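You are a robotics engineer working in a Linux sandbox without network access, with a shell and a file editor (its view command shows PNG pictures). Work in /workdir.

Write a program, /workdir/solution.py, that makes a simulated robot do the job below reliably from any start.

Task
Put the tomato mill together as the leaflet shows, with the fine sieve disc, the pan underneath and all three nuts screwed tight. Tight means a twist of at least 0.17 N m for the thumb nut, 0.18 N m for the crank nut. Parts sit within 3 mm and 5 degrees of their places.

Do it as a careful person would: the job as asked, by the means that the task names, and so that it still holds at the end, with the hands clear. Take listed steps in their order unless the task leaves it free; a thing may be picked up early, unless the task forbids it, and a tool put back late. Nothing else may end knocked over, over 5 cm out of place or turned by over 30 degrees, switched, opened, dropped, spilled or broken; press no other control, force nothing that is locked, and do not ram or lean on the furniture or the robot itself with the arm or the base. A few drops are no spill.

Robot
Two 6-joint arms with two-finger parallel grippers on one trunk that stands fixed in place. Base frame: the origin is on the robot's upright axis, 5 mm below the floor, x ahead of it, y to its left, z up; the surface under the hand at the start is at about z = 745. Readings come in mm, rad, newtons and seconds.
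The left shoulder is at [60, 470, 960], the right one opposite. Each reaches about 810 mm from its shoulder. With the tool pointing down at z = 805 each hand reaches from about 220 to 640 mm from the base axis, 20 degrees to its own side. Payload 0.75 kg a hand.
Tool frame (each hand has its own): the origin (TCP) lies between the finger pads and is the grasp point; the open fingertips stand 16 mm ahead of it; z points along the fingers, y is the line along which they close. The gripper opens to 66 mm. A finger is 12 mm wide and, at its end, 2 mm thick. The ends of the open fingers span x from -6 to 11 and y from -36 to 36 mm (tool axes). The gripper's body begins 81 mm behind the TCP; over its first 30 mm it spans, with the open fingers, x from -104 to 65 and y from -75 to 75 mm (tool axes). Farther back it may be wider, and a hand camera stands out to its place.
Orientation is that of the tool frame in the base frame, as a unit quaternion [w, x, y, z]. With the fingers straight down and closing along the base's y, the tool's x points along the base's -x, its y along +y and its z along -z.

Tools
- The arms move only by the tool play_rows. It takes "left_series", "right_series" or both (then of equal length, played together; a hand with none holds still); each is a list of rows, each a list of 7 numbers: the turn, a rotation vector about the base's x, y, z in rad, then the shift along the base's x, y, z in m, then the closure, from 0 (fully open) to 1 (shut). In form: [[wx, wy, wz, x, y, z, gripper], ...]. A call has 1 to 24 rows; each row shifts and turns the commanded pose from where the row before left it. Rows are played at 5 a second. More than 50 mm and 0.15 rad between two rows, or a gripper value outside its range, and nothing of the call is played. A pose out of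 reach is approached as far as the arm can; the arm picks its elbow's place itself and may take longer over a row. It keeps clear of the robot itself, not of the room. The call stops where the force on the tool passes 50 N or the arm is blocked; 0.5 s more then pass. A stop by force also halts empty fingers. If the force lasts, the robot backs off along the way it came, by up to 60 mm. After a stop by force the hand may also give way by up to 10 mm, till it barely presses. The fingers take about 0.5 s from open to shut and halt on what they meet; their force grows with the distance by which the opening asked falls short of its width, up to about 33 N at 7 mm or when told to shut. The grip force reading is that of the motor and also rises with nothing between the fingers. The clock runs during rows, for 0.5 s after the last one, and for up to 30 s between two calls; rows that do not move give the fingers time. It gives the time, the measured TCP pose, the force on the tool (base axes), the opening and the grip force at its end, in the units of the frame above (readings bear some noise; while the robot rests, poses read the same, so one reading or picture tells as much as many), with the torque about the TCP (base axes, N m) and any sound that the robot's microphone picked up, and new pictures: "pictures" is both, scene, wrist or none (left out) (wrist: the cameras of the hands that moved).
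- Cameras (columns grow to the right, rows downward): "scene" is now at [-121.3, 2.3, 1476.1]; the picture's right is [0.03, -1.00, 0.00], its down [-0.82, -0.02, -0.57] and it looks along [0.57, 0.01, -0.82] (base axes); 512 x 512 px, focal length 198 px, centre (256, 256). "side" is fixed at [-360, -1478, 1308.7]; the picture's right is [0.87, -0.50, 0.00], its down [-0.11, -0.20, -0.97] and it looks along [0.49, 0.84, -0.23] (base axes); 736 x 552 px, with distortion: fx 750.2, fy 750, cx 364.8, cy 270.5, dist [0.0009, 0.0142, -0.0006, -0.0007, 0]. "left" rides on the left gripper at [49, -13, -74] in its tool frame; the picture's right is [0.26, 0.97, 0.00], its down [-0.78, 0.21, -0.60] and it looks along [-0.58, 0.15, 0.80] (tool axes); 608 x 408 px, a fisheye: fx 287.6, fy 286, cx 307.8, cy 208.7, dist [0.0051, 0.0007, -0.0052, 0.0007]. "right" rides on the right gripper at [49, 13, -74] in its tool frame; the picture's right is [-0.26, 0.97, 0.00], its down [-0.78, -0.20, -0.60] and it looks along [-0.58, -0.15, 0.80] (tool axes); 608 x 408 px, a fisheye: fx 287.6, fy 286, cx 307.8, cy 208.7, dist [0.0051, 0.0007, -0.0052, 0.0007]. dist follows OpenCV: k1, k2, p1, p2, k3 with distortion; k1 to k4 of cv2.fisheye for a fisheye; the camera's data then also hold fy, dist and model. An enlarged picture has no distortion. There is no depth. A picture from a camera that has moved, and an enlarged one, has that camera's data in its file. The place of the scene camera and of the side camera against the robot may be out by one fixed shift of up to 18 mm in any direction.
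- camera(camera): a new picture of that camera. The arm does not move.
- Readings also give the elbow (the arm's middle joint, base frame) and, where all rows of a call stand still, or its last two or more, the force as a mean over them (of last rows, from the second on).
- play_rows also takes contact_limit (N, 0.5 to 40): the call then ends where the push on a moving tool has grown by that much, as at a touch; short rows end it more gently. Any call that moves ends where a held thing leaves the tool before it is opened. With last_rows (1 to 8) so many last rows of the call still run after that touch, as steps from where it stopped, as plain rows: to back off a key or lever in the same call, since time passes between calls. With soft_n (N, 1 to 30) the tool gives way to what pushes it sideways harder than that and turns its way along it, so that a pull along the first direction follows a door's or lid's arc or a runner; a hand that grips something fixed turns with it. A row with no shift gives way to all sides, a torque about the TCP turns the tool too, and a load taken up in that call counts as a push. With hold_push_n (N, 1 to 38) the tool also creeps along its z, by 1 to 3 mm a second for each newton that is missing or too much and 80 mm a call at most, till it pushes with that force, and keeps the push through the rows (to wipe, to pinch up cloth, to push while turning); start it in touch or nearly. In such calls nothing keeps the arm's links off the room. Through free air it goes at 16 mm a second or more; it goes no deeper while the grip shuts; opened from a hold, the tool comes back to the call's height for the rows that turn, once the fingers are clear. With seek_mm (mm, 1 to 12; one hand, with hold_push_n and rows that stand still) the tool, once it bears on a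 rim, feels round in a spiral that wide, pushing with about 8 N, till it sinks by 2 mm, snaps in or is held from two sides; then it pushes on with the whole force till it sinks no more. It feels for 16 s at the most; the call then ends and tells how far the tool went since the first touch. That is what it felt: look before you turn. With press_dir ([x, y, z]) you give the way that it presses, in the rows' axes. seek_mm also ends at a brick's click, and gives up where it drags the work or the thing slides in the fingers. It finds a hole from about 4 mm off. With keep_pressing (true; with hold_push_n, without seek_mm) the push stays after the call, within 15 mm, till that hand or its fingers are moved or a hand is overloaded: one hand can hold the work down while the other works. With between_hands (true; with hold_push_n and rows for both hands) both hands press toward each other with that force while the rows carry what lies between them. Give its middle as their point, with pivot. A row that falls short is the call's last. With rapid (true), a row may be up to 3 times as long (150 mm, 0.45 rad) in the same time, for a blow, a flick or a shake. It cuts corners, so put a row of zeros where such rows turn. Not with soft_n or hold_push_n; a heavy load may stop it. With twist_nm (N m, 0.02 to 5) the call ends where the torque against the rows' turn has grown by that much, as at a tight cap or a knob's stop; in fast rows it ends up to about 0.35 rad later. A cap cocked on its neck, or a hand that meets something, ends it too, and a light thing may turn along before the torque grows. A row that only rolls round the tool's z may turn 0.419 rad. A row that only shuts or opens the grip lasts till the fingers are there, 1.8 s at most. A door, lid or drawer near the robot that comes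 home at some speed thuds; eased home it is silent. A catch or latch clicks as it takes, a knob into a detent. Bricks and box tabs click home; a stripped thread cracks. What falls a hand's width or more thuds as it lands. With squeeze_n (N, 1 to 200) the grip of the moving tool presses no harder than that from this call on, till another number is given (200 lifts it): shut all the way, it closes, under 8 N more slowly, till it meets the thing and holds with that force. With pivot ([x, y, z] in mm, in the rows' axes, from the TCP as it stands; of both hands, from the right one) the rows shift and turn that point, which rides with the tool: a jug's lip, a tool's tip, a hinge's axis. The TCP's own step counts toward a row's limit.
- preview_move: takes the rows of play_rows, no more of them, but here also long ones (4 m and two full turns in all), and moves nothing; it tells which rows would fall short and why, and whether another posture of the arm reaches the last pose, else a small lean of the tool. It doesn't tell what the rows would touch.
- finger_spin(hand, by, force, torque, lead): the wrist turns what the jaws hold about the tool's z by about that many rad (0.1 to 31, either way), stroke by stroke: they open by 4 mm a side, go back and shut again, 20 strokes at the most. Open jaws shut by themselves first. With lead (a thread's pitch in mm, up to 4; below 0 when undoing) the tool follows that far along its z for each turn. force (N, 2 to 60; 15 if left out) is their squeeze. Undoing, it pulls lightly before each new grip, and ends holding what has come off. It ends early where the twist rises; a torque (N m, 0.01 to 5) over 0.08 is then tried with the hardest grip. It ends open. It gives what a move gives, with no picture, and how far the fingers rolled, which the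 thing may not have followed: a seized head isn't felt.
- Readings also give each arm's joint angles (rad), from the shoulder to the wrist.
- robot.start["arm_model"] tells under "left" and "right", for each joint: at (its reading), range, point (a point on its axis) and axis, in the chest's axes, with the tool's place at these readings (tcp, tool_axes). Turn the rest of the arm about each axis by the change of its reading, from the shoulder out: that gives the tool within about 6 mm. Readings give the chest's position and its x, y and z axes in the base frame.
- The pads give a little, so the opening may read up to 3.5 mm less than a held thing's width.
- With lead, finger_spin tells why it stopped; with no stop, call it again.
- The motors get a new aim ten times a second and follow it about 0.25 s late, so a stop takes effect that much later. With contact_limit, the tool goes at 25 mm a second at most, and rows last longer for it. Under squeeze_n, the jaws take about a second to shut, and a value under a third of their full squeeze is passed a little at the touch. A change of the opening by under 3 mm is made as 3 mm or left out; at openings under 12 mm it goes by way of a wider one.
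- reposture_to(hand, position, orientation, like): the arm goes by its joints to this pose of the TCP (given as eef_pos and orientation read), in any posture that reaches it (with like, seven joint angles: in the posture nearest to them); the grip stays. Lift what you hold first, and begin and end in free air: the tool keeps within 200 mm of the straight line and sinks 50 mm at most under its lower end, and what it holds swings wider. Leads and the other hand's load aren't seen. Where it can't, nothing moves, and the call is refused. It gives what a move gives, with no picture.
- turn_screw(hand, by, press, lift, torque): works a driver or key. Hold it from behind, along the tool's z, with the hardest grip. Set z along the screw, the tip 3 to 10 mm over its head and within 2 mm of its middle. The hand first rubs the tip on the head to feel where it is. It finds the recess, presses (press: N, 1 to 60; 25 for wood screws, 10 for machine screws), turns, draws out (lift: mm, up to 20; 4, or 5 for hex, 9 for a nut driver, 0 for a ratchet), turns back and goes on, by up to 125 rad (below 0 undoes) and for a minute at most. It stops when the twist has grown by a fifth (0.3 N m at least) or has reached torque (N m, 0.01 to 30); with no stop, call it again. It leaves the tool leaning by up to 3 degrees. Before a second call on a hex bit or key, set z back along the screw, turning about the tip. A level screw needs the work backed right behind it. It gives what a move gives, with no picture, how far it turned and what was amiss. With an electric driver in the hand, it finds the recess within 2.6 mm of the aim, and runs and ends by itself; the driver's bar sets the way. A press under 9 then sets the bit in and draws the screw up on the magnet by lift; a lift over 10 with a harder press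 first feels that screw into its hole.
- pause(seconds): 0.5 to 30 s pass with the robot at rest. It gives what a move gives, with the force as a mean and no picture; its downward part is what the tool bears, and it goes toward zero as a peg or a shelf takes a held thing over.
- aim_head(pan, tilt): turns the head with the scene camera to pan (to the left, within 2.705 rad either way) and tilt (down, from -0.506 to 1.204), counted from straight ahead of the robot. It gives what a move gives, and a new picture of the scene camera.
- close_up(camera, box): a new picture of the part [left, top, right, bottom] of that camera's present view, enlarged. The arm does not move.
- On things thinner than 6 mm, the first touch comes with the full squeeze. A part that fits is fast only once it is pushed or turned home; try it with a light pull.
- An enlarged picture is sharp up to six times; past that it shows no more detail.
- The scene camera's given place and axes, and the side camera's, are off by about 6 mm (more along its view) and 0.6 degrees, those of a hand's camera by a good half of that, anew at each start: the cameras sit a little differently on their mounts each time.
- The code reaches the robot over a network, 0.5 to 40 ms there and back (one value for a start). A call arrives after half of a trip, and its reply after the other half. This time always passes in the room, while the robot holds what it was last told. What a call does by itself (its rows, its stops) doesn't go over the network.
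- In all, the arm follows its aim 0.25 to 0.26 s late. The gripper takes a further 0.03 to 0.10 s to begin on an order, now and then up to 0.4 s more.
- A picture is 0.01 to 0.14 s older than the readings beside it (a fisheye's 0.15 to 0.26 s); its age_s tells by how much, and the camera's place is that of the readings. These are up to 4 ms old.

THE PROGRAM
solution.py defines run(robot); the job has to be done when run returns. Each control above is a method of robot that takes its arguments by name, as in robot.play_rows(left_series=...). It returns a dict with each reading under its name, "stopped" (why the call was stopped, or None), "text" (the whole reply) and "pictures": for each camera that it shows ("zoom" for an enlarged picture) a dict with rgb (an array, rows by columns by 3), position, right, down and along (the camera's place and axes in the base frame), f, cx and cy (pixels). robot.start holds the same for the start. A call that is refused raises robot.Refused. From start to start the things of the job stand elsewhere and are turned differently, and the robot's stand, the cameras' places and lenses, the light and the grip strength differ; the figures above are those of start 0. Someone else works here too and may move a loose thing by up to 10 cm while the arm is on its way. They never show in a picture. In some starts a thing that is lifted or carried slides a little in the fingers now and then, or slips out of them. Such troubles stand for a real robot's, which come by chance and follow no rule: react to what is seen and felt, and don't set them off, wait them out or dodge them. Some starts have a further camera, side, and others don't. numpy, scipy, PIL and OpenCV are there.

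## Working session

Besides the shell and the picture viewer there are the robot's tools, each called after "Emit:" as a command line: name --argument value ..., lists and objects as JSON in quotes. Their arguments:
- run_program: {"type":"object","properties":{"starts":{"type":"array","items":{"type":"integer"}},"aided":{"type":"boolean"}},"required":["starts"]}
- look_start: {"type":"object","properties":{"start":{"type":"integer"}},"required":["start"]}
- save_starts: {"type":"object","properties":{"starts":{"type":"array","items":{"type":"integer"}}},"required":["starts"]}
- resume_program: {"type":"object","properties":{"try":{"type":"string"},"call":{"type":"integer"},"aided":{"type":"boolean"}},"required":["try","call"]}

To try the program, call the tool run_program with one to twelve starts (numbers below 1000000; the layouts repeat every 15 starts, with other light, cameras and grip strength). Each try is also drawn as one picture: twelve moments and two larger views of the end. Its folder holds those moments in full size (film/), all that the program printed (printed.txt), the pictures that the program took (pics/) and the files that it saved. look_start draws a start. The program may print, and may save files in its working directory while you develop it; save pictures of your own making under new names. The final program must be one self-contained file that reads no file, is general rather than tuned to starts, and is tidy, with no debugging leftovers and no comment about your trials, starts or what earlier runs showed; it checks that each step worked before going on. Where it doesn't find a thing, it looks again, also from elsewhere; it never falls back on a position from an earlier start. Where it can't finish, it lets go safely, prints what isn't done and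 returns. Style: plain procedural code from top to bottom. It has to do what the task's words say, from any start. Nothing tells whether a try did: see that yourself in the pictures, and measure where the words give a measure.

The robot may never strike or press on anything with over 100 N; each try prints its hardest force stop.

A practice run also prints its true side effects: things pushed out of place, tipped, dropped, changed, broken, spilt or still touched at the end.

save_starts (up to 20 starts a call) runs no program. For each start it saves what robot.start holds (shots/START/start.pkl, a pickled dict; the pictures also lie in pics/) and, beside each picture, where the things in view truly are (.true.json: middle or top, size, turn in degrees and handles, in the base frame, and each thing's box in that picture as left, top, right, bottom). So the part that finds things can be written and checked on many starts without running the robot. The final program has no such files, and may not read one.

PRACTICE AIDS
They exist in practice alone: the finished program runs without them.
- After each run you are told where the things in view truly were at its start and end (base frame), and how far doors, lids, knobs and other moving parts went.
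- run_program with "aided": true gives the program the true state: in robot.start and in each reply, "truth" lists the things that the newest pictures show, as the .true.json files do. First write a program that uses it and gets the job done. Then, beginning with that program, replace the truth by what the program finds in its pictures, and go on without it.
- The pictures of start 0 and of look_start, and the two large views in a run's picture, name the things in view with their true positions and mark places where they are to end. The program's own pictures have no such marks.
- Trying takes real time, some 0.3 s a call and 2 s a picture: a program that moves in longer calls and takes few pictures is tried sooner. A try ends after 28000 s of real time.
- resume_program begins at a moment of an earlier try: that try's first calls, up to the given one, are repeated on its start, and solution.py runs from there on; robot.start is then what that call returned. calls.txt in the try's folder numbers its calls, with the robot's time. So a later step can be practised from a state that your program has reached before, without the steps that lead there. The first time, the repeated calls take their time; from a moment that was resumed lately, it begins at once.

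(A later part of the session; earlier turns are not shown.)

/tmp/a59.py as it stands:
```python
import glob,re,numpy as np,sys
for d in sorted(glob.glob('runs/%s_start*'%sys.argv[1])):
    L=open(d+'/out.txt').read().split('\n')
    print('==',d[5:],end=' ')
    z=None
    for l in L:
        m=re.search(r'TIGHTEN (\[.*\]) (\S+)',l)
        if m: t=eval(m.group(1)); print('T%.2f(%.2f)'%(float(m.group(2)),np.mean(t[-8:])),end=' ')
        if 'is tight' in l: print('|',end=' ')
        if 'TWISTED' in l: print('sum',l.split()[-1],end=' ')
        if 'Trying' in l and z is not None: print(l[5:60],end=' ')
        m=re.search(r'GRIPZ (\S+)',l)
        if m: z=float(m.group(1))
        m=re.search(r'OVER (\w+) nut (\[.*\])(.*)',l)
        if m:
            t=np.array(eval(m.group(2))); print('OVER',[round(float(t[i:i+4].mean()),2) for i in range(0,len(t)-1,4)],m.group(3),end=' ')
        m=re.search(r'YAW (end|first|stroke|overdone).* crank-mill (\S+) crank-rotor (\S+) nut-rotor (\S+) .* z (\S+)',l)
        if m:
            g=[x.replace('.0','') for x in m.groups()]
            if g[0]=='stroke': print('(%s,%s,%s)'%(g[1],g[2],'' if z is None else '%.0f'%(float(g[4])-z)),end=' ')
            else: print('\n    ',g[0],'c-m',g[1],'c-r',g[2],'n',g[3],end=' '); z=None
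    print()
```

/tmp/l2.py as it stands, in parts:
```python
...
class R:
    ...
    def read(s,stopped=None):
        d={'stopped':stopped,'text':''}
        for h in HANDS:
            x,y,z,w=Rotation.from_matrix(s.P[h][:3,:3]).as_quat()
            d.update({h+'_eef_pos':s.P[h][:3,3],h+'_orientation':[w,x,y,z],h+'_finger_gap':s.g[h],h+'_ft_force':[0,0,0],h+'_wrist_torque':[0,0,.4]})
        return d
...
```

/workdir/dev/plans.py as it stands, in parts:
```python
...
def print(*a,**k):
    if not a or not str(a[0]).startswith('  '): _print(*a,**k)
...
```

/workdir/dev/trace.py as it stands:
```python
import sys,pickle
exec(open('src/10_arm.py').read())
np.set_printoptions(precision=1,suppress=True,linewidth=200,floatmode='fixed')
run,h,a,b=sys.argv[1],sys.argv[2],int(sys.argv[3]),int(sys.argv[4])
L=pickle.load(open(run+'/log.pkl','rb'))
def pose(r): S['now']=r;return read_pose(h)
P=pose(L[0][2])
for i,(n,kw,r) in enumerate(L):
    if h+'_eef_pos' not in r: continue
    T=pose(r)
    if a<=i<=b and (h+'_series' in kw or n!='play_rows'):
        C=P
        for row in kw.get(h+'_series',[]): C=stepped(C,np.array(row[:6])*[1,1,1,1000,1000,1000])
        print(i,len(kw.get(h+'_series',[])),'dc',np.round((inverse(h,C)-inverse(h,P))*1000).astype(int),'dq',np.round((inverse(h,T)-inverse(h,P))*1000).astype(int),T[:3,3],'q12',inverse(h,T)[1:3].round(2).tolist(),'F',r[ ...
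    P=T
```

Emit:
run_program --starts '[73,71,52,42,67,63]' --aided true

```text
start 73: the program ran to its end; ended at 2214 s after 1829 calls; force stops 0; side effects: none; picture: runs/064_start73/film.png
truly, at the start (base frame, mm): mill frame middle [616.0, 108.0, 831.0], turned -89.0 degrees; catch pan middle [599.0, 460.0, 779.0], turned -92.0 degrees; fine sieve disc middle [508.0, 317.0, 766.0], turned -92.0 degrees; paddle rotor middle [607.0, -99.0, 812.0], turned -86.0 degrees; coil spring middle [640.0, -234.0, 773.0], turned -86.0 degrees; cross bar middle [508.0, -160.0, 770.0], turned -86.0 degrees; crank middle [588.0, -198.0, 776.0], turned -86.0 degrees; thumb nut middle [440.0, -91.0, 763.0], turned -86.0 degrees; thumb nut middle [444.0, -159.0, 763.0], turned -86.0 degrees; crank nut middle [449.0, -232.0, 765.0], turned -86.0 degrees; checked towel middle [520.0, -490.0, 769.0], its own corners [[492.0, -481.0, 748.0], [615.0, -437.0, 748.0], [623.0, -527.0, 748.0], [374.0, -586.0, 748.0]], 23% lying open; crank board middle [542.0, -157.0, 760.0], turned -86.0 degrees
truly, at the end (base frame, mm): mill frame middle [294.0, -48.0, 831.0], turned 167.0 degrees; catch pan middle [303.0, -9.0, 778.0], turned 167.0 degrees; fine sieve disc middle [294.0, -47.0, 833.0], turned -135.0 degrees; paddle rotor middle [294.0, -47.0, 880.0], turned 165.0 degrees; coil spring middle [294.0, -46.0, 879.0], turned -165.0 degrees; cross bar middle [295.0, -47.0, 901.0], turned 167.0 degrees; crank middle [300.0, -18.0, 929.0], turned 167.0 degrees; thumb nut middle [207.0, -28.0, 911.0], turned 99.0 degrees; thumb nut middle [381.0, -67.0, 911.0], turned 170.0 degrees; crank nut middle [294.0, -47.0, 929.0], turned 111.0 degrees; crank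 board middle [543.0, -157.0, 760.0], turned -86.0 degrees; pan board middle [582.0, 388.0, 752.0], turned -92.0 degrees; coarse sieve disc middle [653.0, 312.0, 767.0], turned -92.0 degrees
Trying again, as the left arm stopped: stopped in row 7 (left hand): the held thing left the tool; the commanded pose is now the measured one.
Trying again, as the left arm stopped: stopped in row 8 (left hand): the held thing left the tool; the commanded pose is now the measured one.
The thumb nut is tight: the wrist reads 0.35 N m.
The thumb nut is tight: the wrist reads 0.33 N m.
The crank nut is tight: the wrist reads 0.33 N m.
The crank nut is tight: the wrist reads 0.32 N m.
The crank nut is tight: the wrist reads 0.33 N m.
The crank nut is tight: the wrist reads 0.32 N m.
real 3226 cpu 201

start 71: the program ran to its end; ended at 1926 s after 1595 calls; force stops 0; side effects: none; picture: runs/064_start71/film.png
truly, at the start (base frame, mm): mill frame middle [589.0, -2.0, 825.0], turned -93.0 degrees; catch pan middle [594.0, 345.0, 774.0], turned -92.0 degrees; fine sieve disc middle [508.0, 196.0, 761.0], turned -92.0 degrees; paddle rotor middle [580.0, -213.0, 806.0], turned -97.0 degrees; coil spring middle [589.0, -348.0, 768.0], turned -97.0 degrees; cross bar middle [474.0, -253.0, 765.0], turned -97.0 degrees; crank middle [545.0, -305.0, 771.0], turned -97.0 degrees; thumb nut middle [421.0, -175.0, 758.0], turned -97.0 degrees; thumb nut middle [413.0, -242.0, 758.0], turned -97.0 degrees; crank nut middle [405.0, -313.0, 760.0], turned -97.0 degrees; crank board middle [508.0, -257.0, 755.0], turned -97.0 degrees; pan board middle [577.0, 269.0, 747.0], turned -92.0 degrees; coarse sieve disc middle [641.0, 190.0, 763.0], turned -92.0 degrees
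truly, at the end (base frame, mm): mill frame middle [287.0, -51.0, 825.0], turned 167.0 degrees; catch pan middle [296.0, -16.0, 773.0], turned 166.0 degrees; fine sieve disc middle [287.0, -51.0, 826.0], turned -134.0 degrees; paddle rotor middle [287.0, -51.0, 873.0], turned 164.0 degrees; coil spring middle [287.0, -51.0, 871.0], turned 175.0 degrees; cross bar middle [288.0, -52.0, 893.0], turned 167.0 degrees; crank middle [293.0, -23.0, 920.0], turned 167.0 degrees; thumb nut middle [373.0, -71.0, 903.0], turned 105.0 degrees; thumb nut middle [202.0, -31.0, 903.0], turned 133.0 degrees; crank nut middle [287.0, -51.0, 921.0], turned 18.0 degrees; pan board middle [577.0, 269.0, 747.0], turned -92.0 degrees; crank board middle [506.0, -257.0, 755.0], turned -97.0 degrees; coarse sieve disc middle [641.0, 190.0, 763.0], turned -92.0 degrees
Trying again, as the pan does not sit in its place.
The thumb nut is tight: the wrist reads 0.33 N m.
The thumb nut is tight: the wrist reads 0.32 N m.
The crank nut is tight: the wrist reads 0.33 N m.
The crank nut is tight: the wrist reads 0.35 N m.
The crank nut is tight: the wrist reads 0.33 N m.
The crank nut is tight: the wrist reads 0.33 N m.
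real 2855 cpu 191

start 52: the program ran to its end; ended at 2199 s after 1723 calls; force stops 1, the hardest at 54 N; side effects: none; picture: runs/064_start52/film.png
truly, at the start (base frame, mm): mill frame middle [491.0, 132.0, 821.0], turned -80.0 degrees; catch pan middle [462.0, 503.0, 770.0], turned -77.0 degrees; fine sieve disc middle [414.0, 330.0, 757.0], turned -77.0 degrees; paddle rotor middle [634.0, -30.0, 802.0], turned -77.0 degrees; coil spring middle [685.0, -154.0, 765.0], turned -77.0 degrees; cross bar middle [548.0, -102.0, 761.0], turned -77.0 degrees; crank middle [631.0, -127.0, 767.0], turned -77.0 degrees; thumb nut middle [473.0, -46.0, 755.0], turned -77.0 degrees; thumb nut middle [487.0, -111.0, 755.0], turned -77.0 degrees; crank nut middle [503.0, -180.0, 756.0], turned -77.0 degrees; coarse sieve disc middle [552.0, 361.0, 759.0], turned -77.0 degrees; pan board middle [465.0, 422.0, 743.0], turned -77.0 degrees; crank board middle [580.0, -95.0, 752.0], turned -77.0 degrees
truly, at the end (base frame, mm): mill frame middle [298.0, -52.0, 821.0], turned 175.0 degrees; catch pan middle [301.0, -16.0, 769.0], turned 174.0 degrees; fine sieve disc middle [298.0, -51.0, 822.0], turned -127.0 degrees; paddle rotor middle [298.0, -51.0, 868.0], turned 171.0 degrees; coil spring middle [297.0, -51.0, 867.0], turned 173.0 degrees; cross bar middle [298.0, -51.0, 888.0], turned 175.0 degrees; crank middle [300.0, -22.0, 915.0], turned 174.0 degrees; thumb nut middle [212.0, -44.0, 898.0], turned -90.0 degrees; thumb nut middle [385.0, -60.0, 898.0], turned -15.0 degrees; crank nut middle [298.0, -51.0, 916.0], turned -90.0 degrees; crank board middle [578.0, -97.0, 752.0], turned -77.0 degrees; coarse sieve disc middle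 [552.0, 361.0, 759.0], turned -77.0 degrees; pan board middle [465.0, 422.0, 743.0], turned -77.0 degrees
Trying again, as the left arm stopped: stopped in row 5 (left hand): the force on the tool passed its limit at 54 N (the readings are from after the stop); the commanded pose is now the measured one.
Trying again, as the pan does not sit in its place.
The thumb nut is tight: the wrist reads 0.32 N m.
The thumb nut is tight: the wrist reads 0.33 N m.
Trying again, as the crank had to be laid out anew.
The crank nut is tight: the wrist reads 0.32 N m.
The crank nut is tight: the wrist reads 0.32 N m.
The crank nut is tight: the wrist reads 0.32 N m.
The crank nut is tight: the wrist reads 0.32 N m.
real 3075 cpu 186

start 42: the program ran to its end; ended at 1906 s after 1532 calls; force stops 0; side effects: none; picture: runs/064_start42/film.png
truly, at the start (base frame, mm): mill frame middle [637.0, 63.0, 833.0], turned -92.0 degrees; catch pan middle [625.0, 417.0, 780.0], turned -94.0 degrees; fine sieve disc middle [526.0, 277.0, 767.0], turned -94.0 degrees; paddle rotor middle [614.0, -142.0, 814.0], turned -92.0 degrees; coil spring middle [634.0, -280.0, 775.0], turned -92.0 degrees; cross bar middle [509.0, -192.0, 771.0], turned -92.0 degrees; crank middle [586.0, -239.0, 777.0], turned -92.0 degrees; thumb nut middle [448.0, -116.0, 764.0], turned -92.0 degrees; thumb nut middle [446.0, -185.0, 764.0], turned -92.0 degrees; crank nut middle [443.0, -258.0, 766.0], turned -92.0 degrees; crank board middle [544.0, -193.0, 762.0], turned -92.0 degrees; pan board middle [604.0, 345.0, 753.0], turned -94.0 degrees; coarse sieve disc middle [674.0, 266.0, 769.0], turned -94.0 degrees
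truly, at the end (base frame, mm): mill frame middle [282.0, -46.0, 833.0], turned 164.0 degrees; catch pan middle [293.0, -9.0, 779.0], turned 163.0 degrees; fine sieve disc middle [283.0, -45.0, 835.0], turned -140.0 degrees; paddle rotor middle [283.0, -45.0, 882.0], turned 166.0 degrees; coil spring middle [283.0, -45.0, 881.0], turned -171.0 degrees; cross bar middle [283.0, -46.0, 903.0], turned 164.0 degrees; crank middle [290.0, -16.0, 931.0], turned 165.0 degrees; thumb nut middle [195.0, -21.0, 914.0], turned 7.0 degrees; thumb nut middle [369.0, -71.0, 914.0], turned -65.0 degrees; crank nut middle [283.0, -45.0, 932.0], turned -108.0 degrees; crank board middle [542.0, -198.0, 762.0], turned -91.0 degrees; pan board middle [604.0, 345.0, 753.0], turned -94.0 degrees; coarse sieve disc middle [674.0, 266.0, 769.0], turned -94.0 degrees
Trying again, as the pan is not where it was expected.
Trying again, as the pan does not sit in its place.
The thumb nut is tight: the wrist reads 0.33 N m.
The thumb nut is tight: the wrist reads 0.33 N m.
The crank nut is tight: the wrist reads 0.32 N m.
The crank nut is tight: the wrist reads 0.33 N m.
The crank nut is tight: the wrist reads 0.32 N m.
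real 2699 cpu 227

start 67: the program ran to its end; ended at 2096 s after 1675 calls; force stops 0; side effects: none; picture: runs/064_start67/film.png
truly, at the start (base frame, mm): mill frame middle [491.0, 132.0, 821.0], turned -80.0 degrees; catch pan middle [462.0, 503.0, 770.0], turned -77.0 degrees; fine sieve disc middle [414.0, 330.0, 757.0], turned -77.0 degrees; paddle rotor middle [634.0, -30.0, 802.0], turned -77.0 degrees; coil spring middle [685.0, -154.0, 765.0], turned -77.0 degrees; cross bar middle [548.0, -102.0, 761.0], turned -77.0 degrees; crank middle [631.0, -127.0, 767.0], turned -77.0 degrees; thumb nut middle [473.0, -46.0, 755.0], turned -77.0 degrees; thumb nut middle [487.0, -111.0, 755.0], turned -77.0 degrees; crank nut middle [503.0, -180.0, 756.0], turned -77.0 degrees; pan board middle [465.0, 422.0, 743.0], turned -77.0 degrees; coarse sieve disc middle [552.0, 361.0, 759.0], turned -77.0 degrees
truly, at the end (base frame, mm): mill frame middle [288.0, -50.0, 821.0], turned 173.0 degrees; catch pan middle [293.0, -13.0, 769.0], turned 174.0 degrees; fine sieve disc middle [288.0, -50.0, 822.0], turned -122.0 degrees; paddle rotor middle [288.0, -49.0, 868.0], turned 173.0 degrees; coil spring middle [288.0, -49.0, 867.0], turned 172.0 degrees; cross bar middle [289.0, -49.0, 888.0], turned 173.0 degrees; crank middle [291.0, -20.0, 915.0], turned 174.0 degrees; thumb nut middle [374.0, -60.0, 898.0], turned -35.0 degrees; thumb nut middle [202.0, -39.0, 898.0], turned 4.0 degrees; crank nut middle [289.0, -48.0, 916.0], turned -79.0 degrees; crank board middle [581.0, -95.0, 752.0], turned -78.0 degrees; coarse sieve disc middle [552.0, 361.0, 759.0], turned -77.0 degrees; pan board middle [465.0, 422.0, 743.0], turned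 -77.0 degrees
Trying again, as the pan does not sit in its place.
Trying again, as the thumb nut is not where it was expected.
The thumb nut is tight: the wrist reads 0.33 N m.
The thumb nut is tight: the wrist reads 0.33 N m.
Trying again, as the crank had to be laid out anew.
The crank nut is tight: the wrist reads 0.32 N m.
The crank nut is tight: the wrist reads 0.32 N m.
The crank nut is tight: the wrist reads 0.32 N m.
real 2999 cpu 199

start 63: the program ran to its end; ended at 4290 s after 4186 calls; force stops 0; side effects: none; picture: runs/064_start63/film.png
truly, at the start (base frame, mm): mill frame middle [519.0, 34.0, 818.0], turned -90.0 degrees; catch pan middle [561.0, 381.0, 766.0], turned -90.0 degrees; fine sieve disc middle [475.0, 242.0, 753.0], turned -90.0 degrees; paddle rotor middle [567.0, -179.0, 799.0], turned -89.0 degrees; coil spring middle [593.0, -313.0, 761.0], turned -89.0 degrees; cross bar middle [467.0, -233.0, 758.0], turned -89.0 degrees; crank middle [544.0, -276.0, 763.0], turned -89.0 degrees; thumb nut middle [404.0, -162.0, 751.0], turned -89.0 degrees; thumb nut middle [405.0, -229.0, 751.0], turned -89.0 degrees; crank nut middle [406.0, -301.0, 752.0], turned -89.0 degrees; crank board middle [501.0, -233.0, 748.0], turned -89.0 degrees; coarse sieve disc middle [618.0, 241.0, 755.0], turned -90.0 degrees; pan board middle [546.0, 311.0, 739.0], turned -90.0 degrees
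truly, at the end (base frame, mm): mill frame middle [290.0, -57.0, 818.0], turned 174.0 degrees; catch pan middle [295.0, -20.0, 765.0], turned 174.0 degrees; fine sieve disc middle [290.0, -56.0, 819.0], turned -137.0 degrees; paddle rotor middle [290.0, -56.0, 866.0], turned -62.0 degrees; coil spring middle [290.0, -56.0, 865.0], turned -51.0 degrees; cross bar middle [290.0, -57.0, 886.0], turned 174.0 degrees; crank middle [544.0, -276.0, 763.0], turned -90.0 degrees; thumb nut middle [202.0, -48.0, 897.0], turned 28.0 degrees; thumb nut middle [405.0, -229.0, 751.0], turned -90.0 degrees; crank nut middle [406.0, -301.0, 752.0], turned -90.0 degrees; checked towel middle [509.0, -568.0, 757.0], its own corners [[481.0, -560.0, 736.0], [603.0, -513.0, 736.0], [613.0, -602.0, 736.0], [366.0, -668.0, 736.0]], 23% lying open
Trying again, as the thumb nut does not come tight.
Trying again, as the thumb nut does not come tight.
Trying again, as the thumb nut does not come tight.
Trying again, as the thumb nut does not come tight.
Trying again, as the thumb nut does not come tight.
Trying again, as the thumb nut does not come tight.
Trying again, as the thumb nut does not come tight.
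Trying again, as the thumb nut does not come tight.
Trying again, as the thumb nut does not come tight.
Trying again, as the thumb nut does not come tight.
Giving up, as a step failed again and again. Not done: first thumb nut, second thumb nut, crank, knob to the front, crank nut, last twist of the crank nut.
real 5650 cpu 285
```

```bash
cd /workdir; grep -n "FITTED bar" runs/064_start63/out.txt; awk '/FITTED bar/{f=1} f{print; n++} n>105{exit}' runs/064_start63/out.txt | cut -c1-170
```

```text
112:433   FITTED bar [-0.5 0.0 146.9 yaw 0.3 tilt -0.8 -0.0] [-0.  -0.5 -0.1]
433   FITTED bar [-0.5 0.0 146.9 yaw 0.3 tilt -0.8 -0.0] [-0.  -0.5 -0.1]
439   see thumb nut [111] 0.83 0.83 0.83 [403.9 -160.1 744.8 yaw -0.0 tilt -0.0 -0.0]
441   see thumb nut [111, 112] 0.82 0.84 0.78 0.81 [404.2 -160.2 744.4 yaw -0.2 tilt -0.0 -0.0]
441   see thumb nut [112] 0.91 [404.4 -160.2 744.4 yaw -0.2 tilt -0.0 -0.0]
445   at grip thumb nut 0 [ 0.74  0.67  1.62 -0.02  0.83  0.04] [ 0.9 -0.1 -0.6]
453   see frame [113] 0.82 0.82 [276.5 -43.7 734.9 yaw -90.5 tilt -0.0 -0.0]
454   see frame [114] 0.83 0.82 [276.8 -43.9 734.9 yaw -90.5 tilt -0.0 -0.0]
456   see thumb nut [115, 116] 0.87 0.76 [-0.1 -89.3 201.2 yaw 123.4 tilt -1.3 0.4]
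456   held thumb nut [-0.1 0.8 -0.2 yaw 0.0 tilt 1.0 0.9] 22.3
458   see tip [117, 118] 0.48 0.47 [0.4 -87.7 165.9 yaw -0.0 tilt 0.0 -0.0]
461   see thumb nut [119, 120] 0.89 0.89 [-0.1 -88.3 176.0 yaw 123.5 tilt -0.1 0.3]
461   held thumb nut [0.1 0.1 0.2 yaw 0.0 tilt 0.1 -0.0] 22.3
471   lowered -0.9 [-0.1  0. ] 2
478   pressed [-61.2 2.0 155.4 yaw 179.9 tilt 56.6 0.2] [-11.3, 21.8, 26.1]
484   see thumb nut [121, 122] 0.91 0.90 [3.4 -86.9 161.3 yaw 90.5 tilt -0.0 0.0]
487   see thumb nut [123, 124] 0.73 0.78 [1.5 -85.2 162.0 yaw 90.5 tilt -0.0 0.0]
492   left 7.4 22.6 66.0
500   see thumb nut [125, 126] 0.91 0.91 [4.6 -86.2 160.3 yaw 90.5 tilt -0.0 0.0]
503   see thumb nut [127, 128] 0.85 0.85 [3.0 -85.0 160.9 yaw 90.5 tilt -0.0 0.0]
509   left 6.3 23.1 66.0
517   see thumb nut [129, 130] 0.92 0.93 [4.8 -86.3 159.5 yaw 90.5 tilt -0.0 0.0]
520   see thumb nut [131, 132] 0.84 0.86 [3.0 -84.8 160.2 yaw 90.5 tilt -0.0 0.0]
521   left 5.5 22.8 66.0
529   see thumb nut [133, 134] 0.92 0.92 [4.8 -86.2 158.7 yaw 90.5 tilt -0.0 0.0]
532   see thumb nut [135, 136] 0.78 0.81 [3.1 -84.7 159.4 yaw 90.5 tilt -0.0 0.0]
538   left 4.7 23.1 66.0
546   see thumb nut [137, 138] 0.91 0.91 [5.4 -86.0 157.7 yaw 90.5 tilt -0.0 0.0]
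549   see thumb nut [139, 140] 0.76 0.75 [3.7 -84.8 158.3 yaw 90.5 tilt -0.0 0.0]
551   left 3.7 23.0 66.0
559   see thumb nut [141, 142] 0.91 0.91 [5.5 -86.1 156.9 yaw 90.5 tilt -0.0 0.0]
562   see thumb nut [143, 144] 0.66 0.70 [3.6 -84.4 157.6 yaw 90.5 tilt -0.0 0.0]
568   left 2.9 23.0 66.0
576   see thumb nut [145, 146] 0.91 0.91 [6.2 -85.9 155.9 yaw 90.5 tilt -0.0 0.0]
579   see thumb nut [147, 148] 0.84 0.83 [4.3 -84.7 156.6 yaw 90.5 tilt -0.0 0.0]
585   left 2.0 23.1 66.0
594   see thumb nut [149, 150] 0.92 0.93 [6.4 -86.2 155.7 yaw 90.5 tilt -0.0 0.0]
597   see thumb nut [151, 152] 0.82 0.82 [5.0 -85.1 156.2 yaw 90.5 tilt -0.0 0.0]
603   left 1.6 22.6 66.0
612   see thumb nut [153, 154] 0.90 0.90 [6.1 -86.1 155.7 yaw 90.5 tilt -0.0 0.0]
615   see thumb nut [155, 156] 0.80 0.78 [4.6 -85.0 156.3 yaw 90.5 tilt -0.0 0.0]
617   left 1.7 23.1 66.0
626   see thumb nut [157, 158] 0.93 0.93 [6.2 -86.2 155.7 yaw 90.5 tilt -0.0 0.0]
629   see thumb nut [159, 160] 0.87 0.88 [4.6 -84.9 156.3 yaw 90.5 tilt -0.0 0.0]
634   left 1.7 23.0 66.0
643   see thumb nut [161, 162] 0.91 0.91 [6.3 -86.2 155.7 yaw 90.5 tilt -0.0 0.0]
646   see thumb nut [163, 164] 0.80 0.80 [4.6 -85.4 156.2 yaw 90.5 tilt -0.0 0.0]
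652   left 1.7 23.1 66.0
661   see thumb nut [165, 166] 0.92 0.92 [6.2 -86.6 155.6 yaw 90.5 tilt -0.0 0.0]
664   see thumb nut [167, 168] 0.75 0.72 [4.2 -85.3 156.3 yaw 90.5 tilt -0.0 0.0]
668   left 1.7 23.1 66.0
677   see thumb nut [169, 170] 0.90 0.90 [6.3 -86.5 155.6 yaw 90.5 tilt -0.0 0.0]
680   see thumb nut [171, 172] 0.88 0.88 [4.5 -85.0 156.4 yaw 90.5 tilt -0.0 0.0]
686   left 1.7 23.1 66.0
695   see thumb nut [173, 174] 0.92 0.92 [6.4 -86.2 155.8 yaw 90.5 tilt -0.0 0.0]
698   see thumb nut [175, 176] 0.81 0.79 [4.7 -85.6 156.3 yaw 90.5 tilt -0.0 0.0]
704   left 1.8 23.1 66.0
713   see thumb nut [177, 178] 0.88 0.89 [7.0 -86.2 155.7 yaw 90.5 tilt -0.0 0.0]
719   see thumb nut [179, 180] 0.89 0.90 [5.3 -85.3 156.3 yaw 90.5 tilt -0.0 0.0]
724   left 1.7 22.8 66.0
733   see thumb nut [181, 182] 0.89 0.89 [6.9 -86.6 155.6 yaw 90.5 tilt -0.0 0.0]
736   see thumb nut [183, 184] 0.90 0.89 [5.0 -85.2 156.3 yaw 90.5 tilt -0.0 0.0]
742   left 1.7 22.8 66.0
751   see thumb nut [185, 186] 0.88 0.88 [6.5 -86.5 155.7 yaw 90.5 tilt -0.0 0.0]
754   see thumb nut [187, 188] 0.74 0.75 [4.7 -85.3 156.4 yaw 90.5 tilt -0.0 0.0]
760   left 1.8 23.1 66.0
769   see thumb nut [189, 190] 0.91 0.91 [6.4 -86.4 155.7 yaw 90.5 tilt -0.0 0.0]
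772   see thumb nut [191, 192] 0.84 0.84 [4.5 -84.9 156.5 yaw 90.5 tilt -0.0 0.0]
774   left 1.8 23.1 66.0
783   see thumb nut [193, 194] 0.92 0.91 [6.7 -86.5 155.7 yaw 90.5 tilt -0.0 0.0]
786   see thumb nut [195, 196] 0.80 0.70 [4.8 -85.8 156.3 yaw 90.5 tilt -0.0 0.0]
792   left 1.7 22.8 66.0
801   see thumb nut [197, 198] 0.90 0.90 [6.6 -86.4 155.7 yaw 90.5 tilt -0.0 0.0]
804   see thumb nut [199, 200] 0.91 0.91 [5.1 -85.2 156.3 yaw 90.5 tilt -0.0 0.0]
809   left 1.7 23.1 66.0
812 Trying again, as the thumb nut does not come tight.
830   search frame [(0.35, [278, -49], 0), (0.11, [435, 100], 0), (0.11, [462, 86], 0)]
830   see frame [201] 0.82 [278.5 -50.0 734.9 yaw -90.3 tilt -0.0 -0.0]
830   see frame [201] 0.86 [278.2 -50.0 735.2 yaw -90.4 tilt -0.0 -0.0]
831   see frame [207] 0.86 0.86 [278.2 -50.0 735.2 yaw -90.4 tilt -0.0 -0.0]
836   see frame [208] 0.80 0.80 [278.3 -49.5 734.8 yaw -90.3 tilt -0.0 -0.2]
841   see frame [209] 0.83 0.83 [278.0 -50.1 735.2 yaw -90.4 tilt -0.0 -0.0]
842   see frame [210] 0.88 0.87 [278.1 -49.8 735.2 yaw -90.4 tilt -0.0 -0.0]
844   nut on 0.88 [0.3 -87.9 154.8 yaw -0.0 tilt -0.0 0.0]
853   pressed [-61.1 1.5 155.2 yaw 179.6 tilt 56.6 -0.3] [-11.1, 22.6, 26.1]
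859   see thumb nut [213, 214] 0.89 0.31 [4.0 -86.8 155.4 yaw -0.0 tilt -0.0 0.0]
862   see thumb nut [215, 216] 0.86 0.89 [1.8 -84.9 156.3 yaw 0.0 tilt -0.0 0.0]
865   left 1.6 23.1 66.0
873   see thumb nut [217, 218] 0.89 0.89 [3.8 -86.7 155.7 yaw 90.4 tilt -0.0 0.0]
876   see thumb nut [219, 220] 0.84 0.85 [1.9 -85.4 156.3 yaw 90.4 tilt -0.0 0.0]
879   left 1.7 23.1 66.0
888   see thumb nut [221, 222] 0.88 0.88 [4.0 -87.0 155.5 yaw 90.4 tilt -0.0 0.0]
891   see thumb nut [223, 224] 0.90 0.90 [2.3 -85.7 156.1 yaw 90.4 tilt -0.0 0.0]
894   left 1.5 23.1 66.0
903   see thumb nut [225, 226] 0.79 0.80 [3.8 -86.4 155.7 yaw 90.4 tilt -0.0 0.0]
906   see thumb nut [227, 228] 0.90 0.90 [2.3 -85.7 156.2 yaw 90.4 tilt -0.0 0.0]
908   left 1.7 23.1 66.0
917   see thumb nut [229, 230] 0.87 0.88 [3.9 -86.7 155.6 yaw 90.4 tilt -0.0 0.0]
920   see thumb nut [231, 232] 0.89 0.89 [2.0 -85.3 156.3 yaw 90.4 tilt -0.0 0.0]
921   left 1.7 23.1 66.0
930   see thumb nut [233, 234] 0.89 0.89 [3.9 -86.7 155.7 yaw 90.4 tilt -0.0 0.0]
933   see thumb nut [235, 236] 0.89 0.89 [2.3 -85.5 156.3 yaw 90.4 tilt -0.0 0.0]
938   left 1.7 23.0 66.0
947   see thumb nut [237, 238] 0.82 0.83 [4.8 -87.2 155.4 yaw 90.4 tilt -0.0 0.0]
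950   see thumb nut [239, 240] 0.83 0.80 [1.9 -85.2 156.4 yaw 90.4 tilt -0.0 0.0]
954   left 1.6 23.1 66.0
963   see thumb nut [241, 242] 0.90 0.90 [4.3 -86.7 155.6 yaw 90.4 tilt -0.0 0.0]
```

```bash
cd /workdir && python3 /tmp/a59.py 064 | cut -c1-240; grep -n -B12 -A3 "Trying again, as the left arm stopped" runs/064_start52/out.txt | cut -c1-180
```

```text
== 064_start42 T0.07(0.29) | T0.37(0.30) | (0,0,) (-1,0,-1) (0,0,-1) (0,0,-3) (-1,0,-2) (-3,-2,-1) (-8,-2,-1) T0.52(0.29) | sum 0.21 
     first c-m 1 c-r -1 n 107 (0,-2,) T0.32(0.31) | sum 0.22 (1,-2,2) T0.26(0.28) | sum 0.22 
     end c-m 1 c-r -1 n 99 OVER [-0.03, 0.01, 0.16, 0.31, 0.35, 0.4]   
     overdone c-m -12 c-r 0 n 87 
== 064_start52 T0.22(0.29) | T0.12(0.28) | (-2,0,) (-3,0,-1) (-3,0,-1) (-3,0,-1) (-3,0,-2) (-3,0,-1) (-5,0,-1) (-6,0,-2) (-12,-1,-1) T1.15(0.30) | sum 0.84 
     first c-m -1 c-r 2 n 115 (-3,1,) T0.41(0.31) | sum 0.95 (-3,1,2) T0.32(0.27) | sum 0.98 (-2,2,-0) T0.33(0.27) | sum 1.0 
     end c-m 1 c-r 3 n 106 OVER [0.06, 0.06, 0.12, 0.26, 0.34, 0.38]   
     overdone c-m -19 c-r 2 n 98 
== 064_start63 
== 064_start67 T0.16(0.29) | T0.39(0.30) | (-1,0,) (-1,0,-1) (-3,0,-1) (-2,0,-0) (0,0,-1) (-2,0,-2) (-5,0,-1) (-5,0,-1) (-11,0,-1) T1.06(0.30) | sum 0.76 
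     first c-m 1 c-r 1 n 119 (0,1,) T0.29(0.28) | sum 0.76 (1,2,2) T0.30(0.23) | sum 0.76 
     end c-m 3 c-r 1 n 118 OVER [0.02, 0.02, 0.12, 0.34, 0.38, 0.4]   
     overdone c-m -13 c-r 1 n 108 
== 064_start71 T0.15(0.30) | T0.12(0.29) | (-2,1,) (-4,0,-1) (-7,0,-1) (-3,0,-0) (-3,0,0) (-4,0,-1) (-6,0,-1) (-8,1,0) T0.46(0.30) | sum 0.16 
     first c-m 1 c-r 0 n -24 (0,1,) T0.24(0.18) | sum 0.16 (-1,1,-1) T1.34(0.30) | sum 1.19 (-1,2,0) T1.06(0.30) | sum 1.96 
     end c-m 1 c-r 3 n -132 OVER [0.01, 0.01, 0.18, 0.29, 0.28, 0.29]   
     overdone c-m -12 c-r 3 n -146 
== 064_start73 T0.55(0.30) | T0.49(0.28) | (-2,0,) (-2,0,-3) (-3,0,-2) (-3,0,-2) (-3,1,-2) (-4,0,-3) (-1,0,-0) (0,0,-1) (-1,0,-2) (-5,1,-3) T0.57(0.25) | sum 0.28 
     first c-m 1 c-r 1 n 1 (0,0,) T1.26(0.11) (-13,1,0) T0.32(0.31) | sum 0.73 (-1,1,-1) T0.26(0.23) | sum 0.73 (-2,2,-3) T0.29(0.29) | sum 0.73 
     end c-m 1 c-r 2 n -45 OVER [0.02, 0.02, 0.18, 0.3, 0.32, 0.33]   
     overdone c-m -17 c-r 2 n -54 
11-57   search crank nut [(0.86, [502, -181], 0), (0.53, [651, -122], 0), (0.43, [690, -153], 0)]
12-63   see frame [32] 0.73 0.73 [490.7 128.8 740.1 yaw 10.1 tilt 0.0 -0.0]
13-68   slid left -160 [292.9 94.1 740.2 yaw -5.0 tilt 0.0 -0.0] [  0.   4. -12.] 5.6 -0.19 [4.5, -15.6, -14.8]
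14-69   slid [ -2.   4. -13.] 5.6
15-84   search frame [(0.82, [283, 100], 0), (0.21, [282, -43], 0), (0.16, [282, -71], 0)]
16-84   see frame [33] 0.86 [283.9 100.6 740.3 yaw -3.4 tilt -0.0 -0.0]
17-84   see frame [33] 0.85 [283.9 100.6 740.3 yaw -3.4 tilt -0.0 -0.0]
18-84   see frame [33] 0.24 [283.8 -57.7 740.2 yaw 3.0 tilt 0.0 -0.0]
19-85   see frame [39] 0.85 0.85 [283.8 100.7 740.4 yaw -3.4 tilt -0.0 -0.0]
20-91   see frame [40] 0.81 0.82 [283.1 100.8 740.4 yaw -3.4 tilt -0.0 -0.1]
21-95   slid left 162 [308.0 140.7 740.2 yaw -33.3 tilt -0.0 -0.0] [-15.  -9.  -2.] 6.5 -0.09 [-6.6, -6.9, 1.7]
22-96   slid [-10.  -5.   1.] 6.8
23:97 Trying again, as the left arm stopped: stopped in row 5 (left hand): the force on the tool passed its limit at 54 N (the readings are from after the stop); the commanded pose
24-109   search frame [(0.69, [276, 144], 0), (0.2, [295, 169], 0), (0.14, [223, 108], 0)]
25-109   see frame [41] 0.27 [282.7 142.3 740.2 yaw -36.5 tilt -0.0 -0.0]
26-109   see frame [41] 0.77 [276.0 144.7 740.2 yaw -32.4 tilt 0.0 -0.0]
```

```bash
cd /workdir && cat > /tmp/lf.py <<'EOF'
import glob,re,numpy as np
V={0:[],1:[],2:[]}
for d in sorted(sum((glob.glob('runs/%s_start*'%r) for r in ('041','042','045','051','059','060','063','064')),[])):
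    try: L=open(d+'/out.txt').read().split('\n')
    except Exception: continue
    k=0;left=None
    for l in L:
        m=re.match(r'\d+   left (\S+)',l)
        if m: left=float(m.group(1))
        if 'is tight' in l: V[min(k,2)].append(left);k+=1
for k,v in V.items(): print(k,len(v),np.round(np.percentile(v,[0,5,25,50,75,95,100]),1),sorted(v)[-8:])
EOF
python3 /tmp/lf.py; python3 dev/trace.py runs/064_start52 left 86 102 | cut -c1-200; sed -n 26,50p runs/064_start52/out.txt | cut -c1-180; grep -l "passed its limit" runs/0{41,42,45,51,59,60,62,63,64}_start*/out.txt | while read f; do echo $f; grep -B2 "passed its limit" $f | cut -c1-150; done
```

```text
0 60 [-0.8 -0.1  0.3  0.7  1.   1.4  1.5] [1.2, 1.2, 1.3, 1.3, 1.4, 1.5, 1.5, 1.5]
1 60 [-1.2 -0.6  0.1  0.3  0.6  1.   1.1] [0.8, 0.8, 0.9, 0.9, 1.0, 1.1, 1.1, 1.1]
2 156 [-1.  -0.6 -0.2  0.1  0.4  0.9  1.1] [0.9, 0.9, 0.9, 0.9, 1.0, 1.0, 1.0, 1.1]
86 2 dc [0 0 0 0 0 0] dq [0 0 1 0 1 0] [ 302.9  481.9 1060.6] q12 [-0.39, 1.96] F [-3.0, -0.2, -3.5] -0.03 66.0 
87 24 dc [-1394   289    18   373  -495   382] dq [-1395   273    20   357  -479   387] [198.4 138.6 993.8] q12 [-0.12, 1.98] F [0.4, 1.0, 3.1] 0.11 66.0 
88 1 dc [-12   2   0   3  -4   3] dq [-11   3   0   3  -6   5] [195.3 136.0 993.1] q12 [-0.12, 1.98] F [0.5, 1.2, 3.4] 0.14 66.0 
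89 4 dc [   1   82  122   49 -190  -95] dq [  -5   76  126   59 -194 -108] [194.5 134.2 934.9] q12 [-0.04, 2.11] F [0.6, -2.2, 5.3] 0.11 66.0 
90 1 dc [0 0 0 0 0 0] dq [0 0 0 0 0 0] [194.5 134.2 934.9] q12 [-0.04, 2.11] F [0.7, -1.8, 4.4] 0.14 66.0 
92 2 dc [0 0 0 0 0 0] dq [ 0  4 -1  1  0 -1] [194.7 134.0 933.9] q12 [-0.04, 2.11] F [-1.2, 0.9, 3.7] 0.06 31.9 
93 6 dc [  50  125   31   53 -153  -36] dq [  52  124   26   47 -150  -28] [213.0 126.6 887.4] q12 [0.09, 2.13] F [0.3, -1.6, 4.7] 0.16 31.9 
94 2 dc [0 0 0 0 0 0] dq [-3  1  2 -2 -2 22] [211.6 126.5 886.4] q12 [0.09, 2.14] F [-1.9, 0.1, 7.2] -0.13 5.3 
95 18 dc [ 364 -242  207 -415 -189 1169] dq [ 319 -227  206 -437 -181 1150] [245.0 189.7 903.1] q12 [-0.14, 2.34] F [-6.6, -6.9, 1.7] -0.09 6.5 
96 1 dc [51 -3  3 -1  0  1] dq [ 21 -10   0  -5   2  20] [250.4 193.3 906.3] q12 [-0.15, 2.34] F [-14.7, -4.8, 9.6] -0.34 6.8 
97 5 dc [-81  60  26  -6 -73  -1] dq [-30  20  39  19 -35   0] [238.5 196.2 890.2] q12 [-0.13, 2.38] F [-2.0, 2.2, 0.4] -0.04 5.3 stopped in row 5 (left hand): the force on the tool passed i
98 1 dc [0 0 0 0 0 0] dq [-2  0  1  5 -1 -6] [238.4 196.3 890.1] q12 [-0.13, 2.38] F [-2.3, 3.2, -0.3] -0.07 5.3 
99 2 dc [0 0 0 0 0 0] dq [  4   0   1 -15  -2  14] [238.3 196.3 889.8] q12 [-0.13, 2.38] F [-2.6, 1.5, 1.2] -0.06 18.0 
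100 5 dc [  -2 -140  -22  -14  154   11] dq [  -1 -128  -13   -4  133   -4] [231.2 207.6 925.1] q12 [-0.26, 2.37] F [0.8, 0.1, -6.3] -0.02 17.4 
101 4 dc [   1 -108 -144   -9  250   10] dq [   3 -101 -153   -9  255   15] [231.8 208.0 991.4] q12 [-0.36, 2.22] F [0.1, -1.2, -6.1] -0.04 17.4 
102 24 dc [ 1082   -56  -227   -52   632 -1415] dq [ 1041   -39  -248   -19   660 -1462] [ 301.1  480.4 1059.6] q12 [-0.4, 1.97] F [-1.0, 0.5, -6.2] -0.02 17.4 
109   see frame [41] 0.77 [276.0 144.7 740.2 yaw -32.4 tilt 0.0 -0.0]
110   see frame [47] 0.77 0.77 [276.1 144.6 740.3 yaw -32.4 tilt -0.0 -0.0]
116   see frame [48] 0.78 0.78 [275.9 145.0 740.2 yaw -32.2 tilt -0.0 -0.0]
124   slid right 16 [288.0 -38.0 740.2 yaw -93.1 tilt -0.0 -0.0] [ -8.  -1. -17.] 4.3 0.15 [10.0, 13.0, -15.2]
125   slid [ -4.  -4. -16.] 4.3
140   search frame [(0.7, [285, -45], 0), (0.15, [253, -36], 0), (0.12, [410, -235], 0)]
140   see frame [49] 0.57 [285.8 -45.6 740.2 yaw -98.4 tilt -0.0 -0.0]
140   see frame [49] 0.82 [285.7 -45.5 740.2 yaw -104.9 tilt -0.0 -0.0]
141   see frame [55] 0.82 0.82 [285.7 -45.5 740.3 yaw -104.9 tilt -0.0 -0.0]
147   see frame [56] 0.80 0.80 [285.7 -45.2 740.4 yaw -104.9 tilt -0.0 0.0]
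151   slid right 68 [288.0 -38.0 740.2 yaw -95.3 tilt -0.0 -0.0] [ 0. -4. -9.] 4.7 -0.24 [-10.3, -9.8, -8.4]
152   slid [ 0. -4. -9.] 4.7
168   search frame [(0.72, [296, -46], 0), (0.15, [246, -60], 0), (0.14, [285, -193], 0)]
168   see frame [57] 0.84 [296.2 -46.0 740.2 yaw -94.2 tilt -0.0 -0.1]
168   see frame [57] 0.84 [296.2 -46.1 740.2 yaw -94.2 tilt -0.0 -0.0]
169   see frame [63] 0.83 0.83 [296.2 -46.0 740.3 yaw -94.2 tilt -0.0 -0.1]
174   see pan [64] 0.77 0.77 0.77 [498.8 508.9 749.9 yaw 12.7 tilt -0.1 -0.0]
176   see pan [64, 65] 0.83 0.83 0.80 0.75 [498.8 508.9 750.5 yaw 12.7 tilt -0.3 -0.2]
176   see pan [65] 0.88 [498.8 508.9 750.4 yaw 12.8 tilt -0.3 -0.2]
178   at grip pan 7 [ 0.15  0.4   2.03 -0.07  0.58 -1.17] [-0.3 -0.4 -0.6]
193   lowered 0.0 [0.  0.4] 2
202   see frame [66] 0.70 0.70 [296.5 -44.8 739.9 yaw -94.1 tilt 0.0 -0.0]
206   see pan [67] 0.88 0.88 0.88 [308.0 100.9 740.6 yaw -94.0 tilt -0.0 0.0]
208   see pan [67, 68] 0.88 0.88 0.88 0.88 [308.1 101.4 741.1 yaw -94.0 tilt -0.1 0.2]
208   see pan [68] 0.88 [308.1 101.5 741.0 yaw -94.0 tilt -0.1 0.3]
runs/041_start36/out.txt
57   search crank nut [(0.86, [487, -277], 0), (0.49, [608, -239], 0), (0.48, [639, -219], 0)]
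63   see frame [32] 0.72 0.72 [571.9 61.8 737.9 yaw 5.0 tilt 0.1 0.0]
68 Trying again, as the left arm stopped: stopped in row 15 (left hand): the force on the tool passed its limit at 50 N (the readings are from after t
runs/041_start42/out.txt
57   search crank nut [(0.87, [445, -257], 0), (0.44, [643, -276], 0), (0.44, [611, -236], 0)]
63   see frame [32] 0.78 0.78 [638.7 65.9 746.1 yaw -2.1 tilt 0.0 -0.0]
68 Trying again, as the left arm stopped: stopped in row 23 (left hand): the force on the tool passed its limit at 50 N (the readings are from after t
--
356   see rotor [96] 0.84 [616.2 -139.4 760.4 yaw -1.3 tilt 0.0 0.2]
362   at grip rotor 25 [ 0.58  0.9   0.93 -0.16  0.89  0.01] [ 0.4 -0.2  0.6]
366 Trying again, as the right arm stopped: stopped in row 5 (right hand): the force on the tool passed its limit at 50 N (the readings are from after
367 Trying again, as the right arm stopped: stopped in row 19 (right hand): the force on the tool passed its limit at 50 N (the readings are from afte
368 Trying again, as the right arm stopped: stopped in row 16 (right hand): the force on the tool passed its limit at 50 N (the readings are from afte
369 Trying again, as the right arm stopped: stopped in row 24 (right hand): the force on the tool passed its limit at 50 N (the readings are from afte
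--
485   see rotor [123] 0.83 [634.7 -129.7 754.4 yaw -10.1 tilt -1.0 17.7]
489   at grip rotor 45 [ 0.6   0.96  0.9  -0.13  0.71 -0.44] [ 0.4  0.5 -0.7]
494 Trying again, as the right arm stopped: stopped in row 6 (right hand): the force on the tool passed its limit at 50 N (the readings are from after
494 Giving up, as a step failed again and again. Not done: rotor, spring, cross bar, first thumb nut, second thumb nut, crank, knob to the front, cran
495 While clearing away, the right arm stopped: stopped in row 24 (right hand): the force on the tool passed its limit at 50 N (the readings are from 
496 While clearing away, the right arm stopped: stopped in row 24 (right hand): the force on the tool passed its limit at 50 N (the readings are from 
497 While clearing away, the right arm stopped: stopped in row 21 (right hand): the force on the tool passed its limit at 50 N (the readings are from 
runs/042_start52/out.txt
97   slid left 164 [308.0 141.9 739.8 yaw -33.9 tilt -0.0 -0.0] [-13.  -4.  -5.] 6.2 0.04 [-5.4, -7.1, 1.3]
98   slid [-8. -2. -3.] 6.5
99 Trying again, as the left arm stopped: stopped in row 4 (left hand): the force on the tool passed its limit at 53 N (the readings are from after th
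runs/051_start56/out.txt
58   search crank nut [(0.84, [403, -315], 0), (0.47, [531, -311], 0), (0.45, [565, -308], 0)]
64   see frame [32] 0.78 0.78 [587.9 -4.9 741.8 yaw -3.6 tilt 0.0 -0.0]
69 Trying again, as the left arm stopped: stopped in row 18 (left hand): the force on the tool passed its limit at 50 N (the readings are from after t
runs/059_start56/out.txt
58   search crank nut [(0.84, [402, -314], 0), (0.43, [530, -311], 0), (0.43, [565, -308], 0)]
64   see frame [32] 0.81 0.81 [587.9 -5.0 741.7 yaw -3.6 tilt 0.0 -0.1]
68 Trying again, as the left arm stopped: stopped in row 16 (left hand): the force on the tool passed its limit at 50 N (the readings are from after t
runs/059_start64/out.txt
57   search crank nut [(0.88, [449, -251], 0), (0.51, [609, -228], 0), (0.38, [645, -81], 0)]
63   see frame [32] 0.71 0.71 [619.1 83.4 740.7 yaw -14.3 tilt -0.0 -0.0]
68 Trying again, as the left arm stopped: stopped in row 20 (left hand): the force on the tool passed its limit at 50 N (the readings are from after t
runs/063_start73/out.txt
531   see thumb nut [130, 131] 0.82 0.82 0.72 0.76 [440.4 -93.8 755.9 yaw 0.3 tilt 0.0 0.0]
531   see thumb nut [131] 0.81 [440.5 -93.6 755.9 yaw 0.3 tilt -0.0 0.0]
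533 Trying again, as the right arm stopped: stopped in row 7 (right hand): the force on the tool passed its limit at 50 N (the readings are from after
runs/064_start52/out.txt
95   slid left 162 [308.0 140.7 740.2 yaw -33.3 tilt -0.0 -0.0] [-15.  -9.  -2.] 6.5 -0.09 [-6.6, -6.9, 1.7]
96   slid [-10.  -5.   1.] 6.8
97 Trying again, as the left arm stopped: stopped in row 5 (left hand): the force on the tool passed its limit at 54 N (the readings are from after th
```

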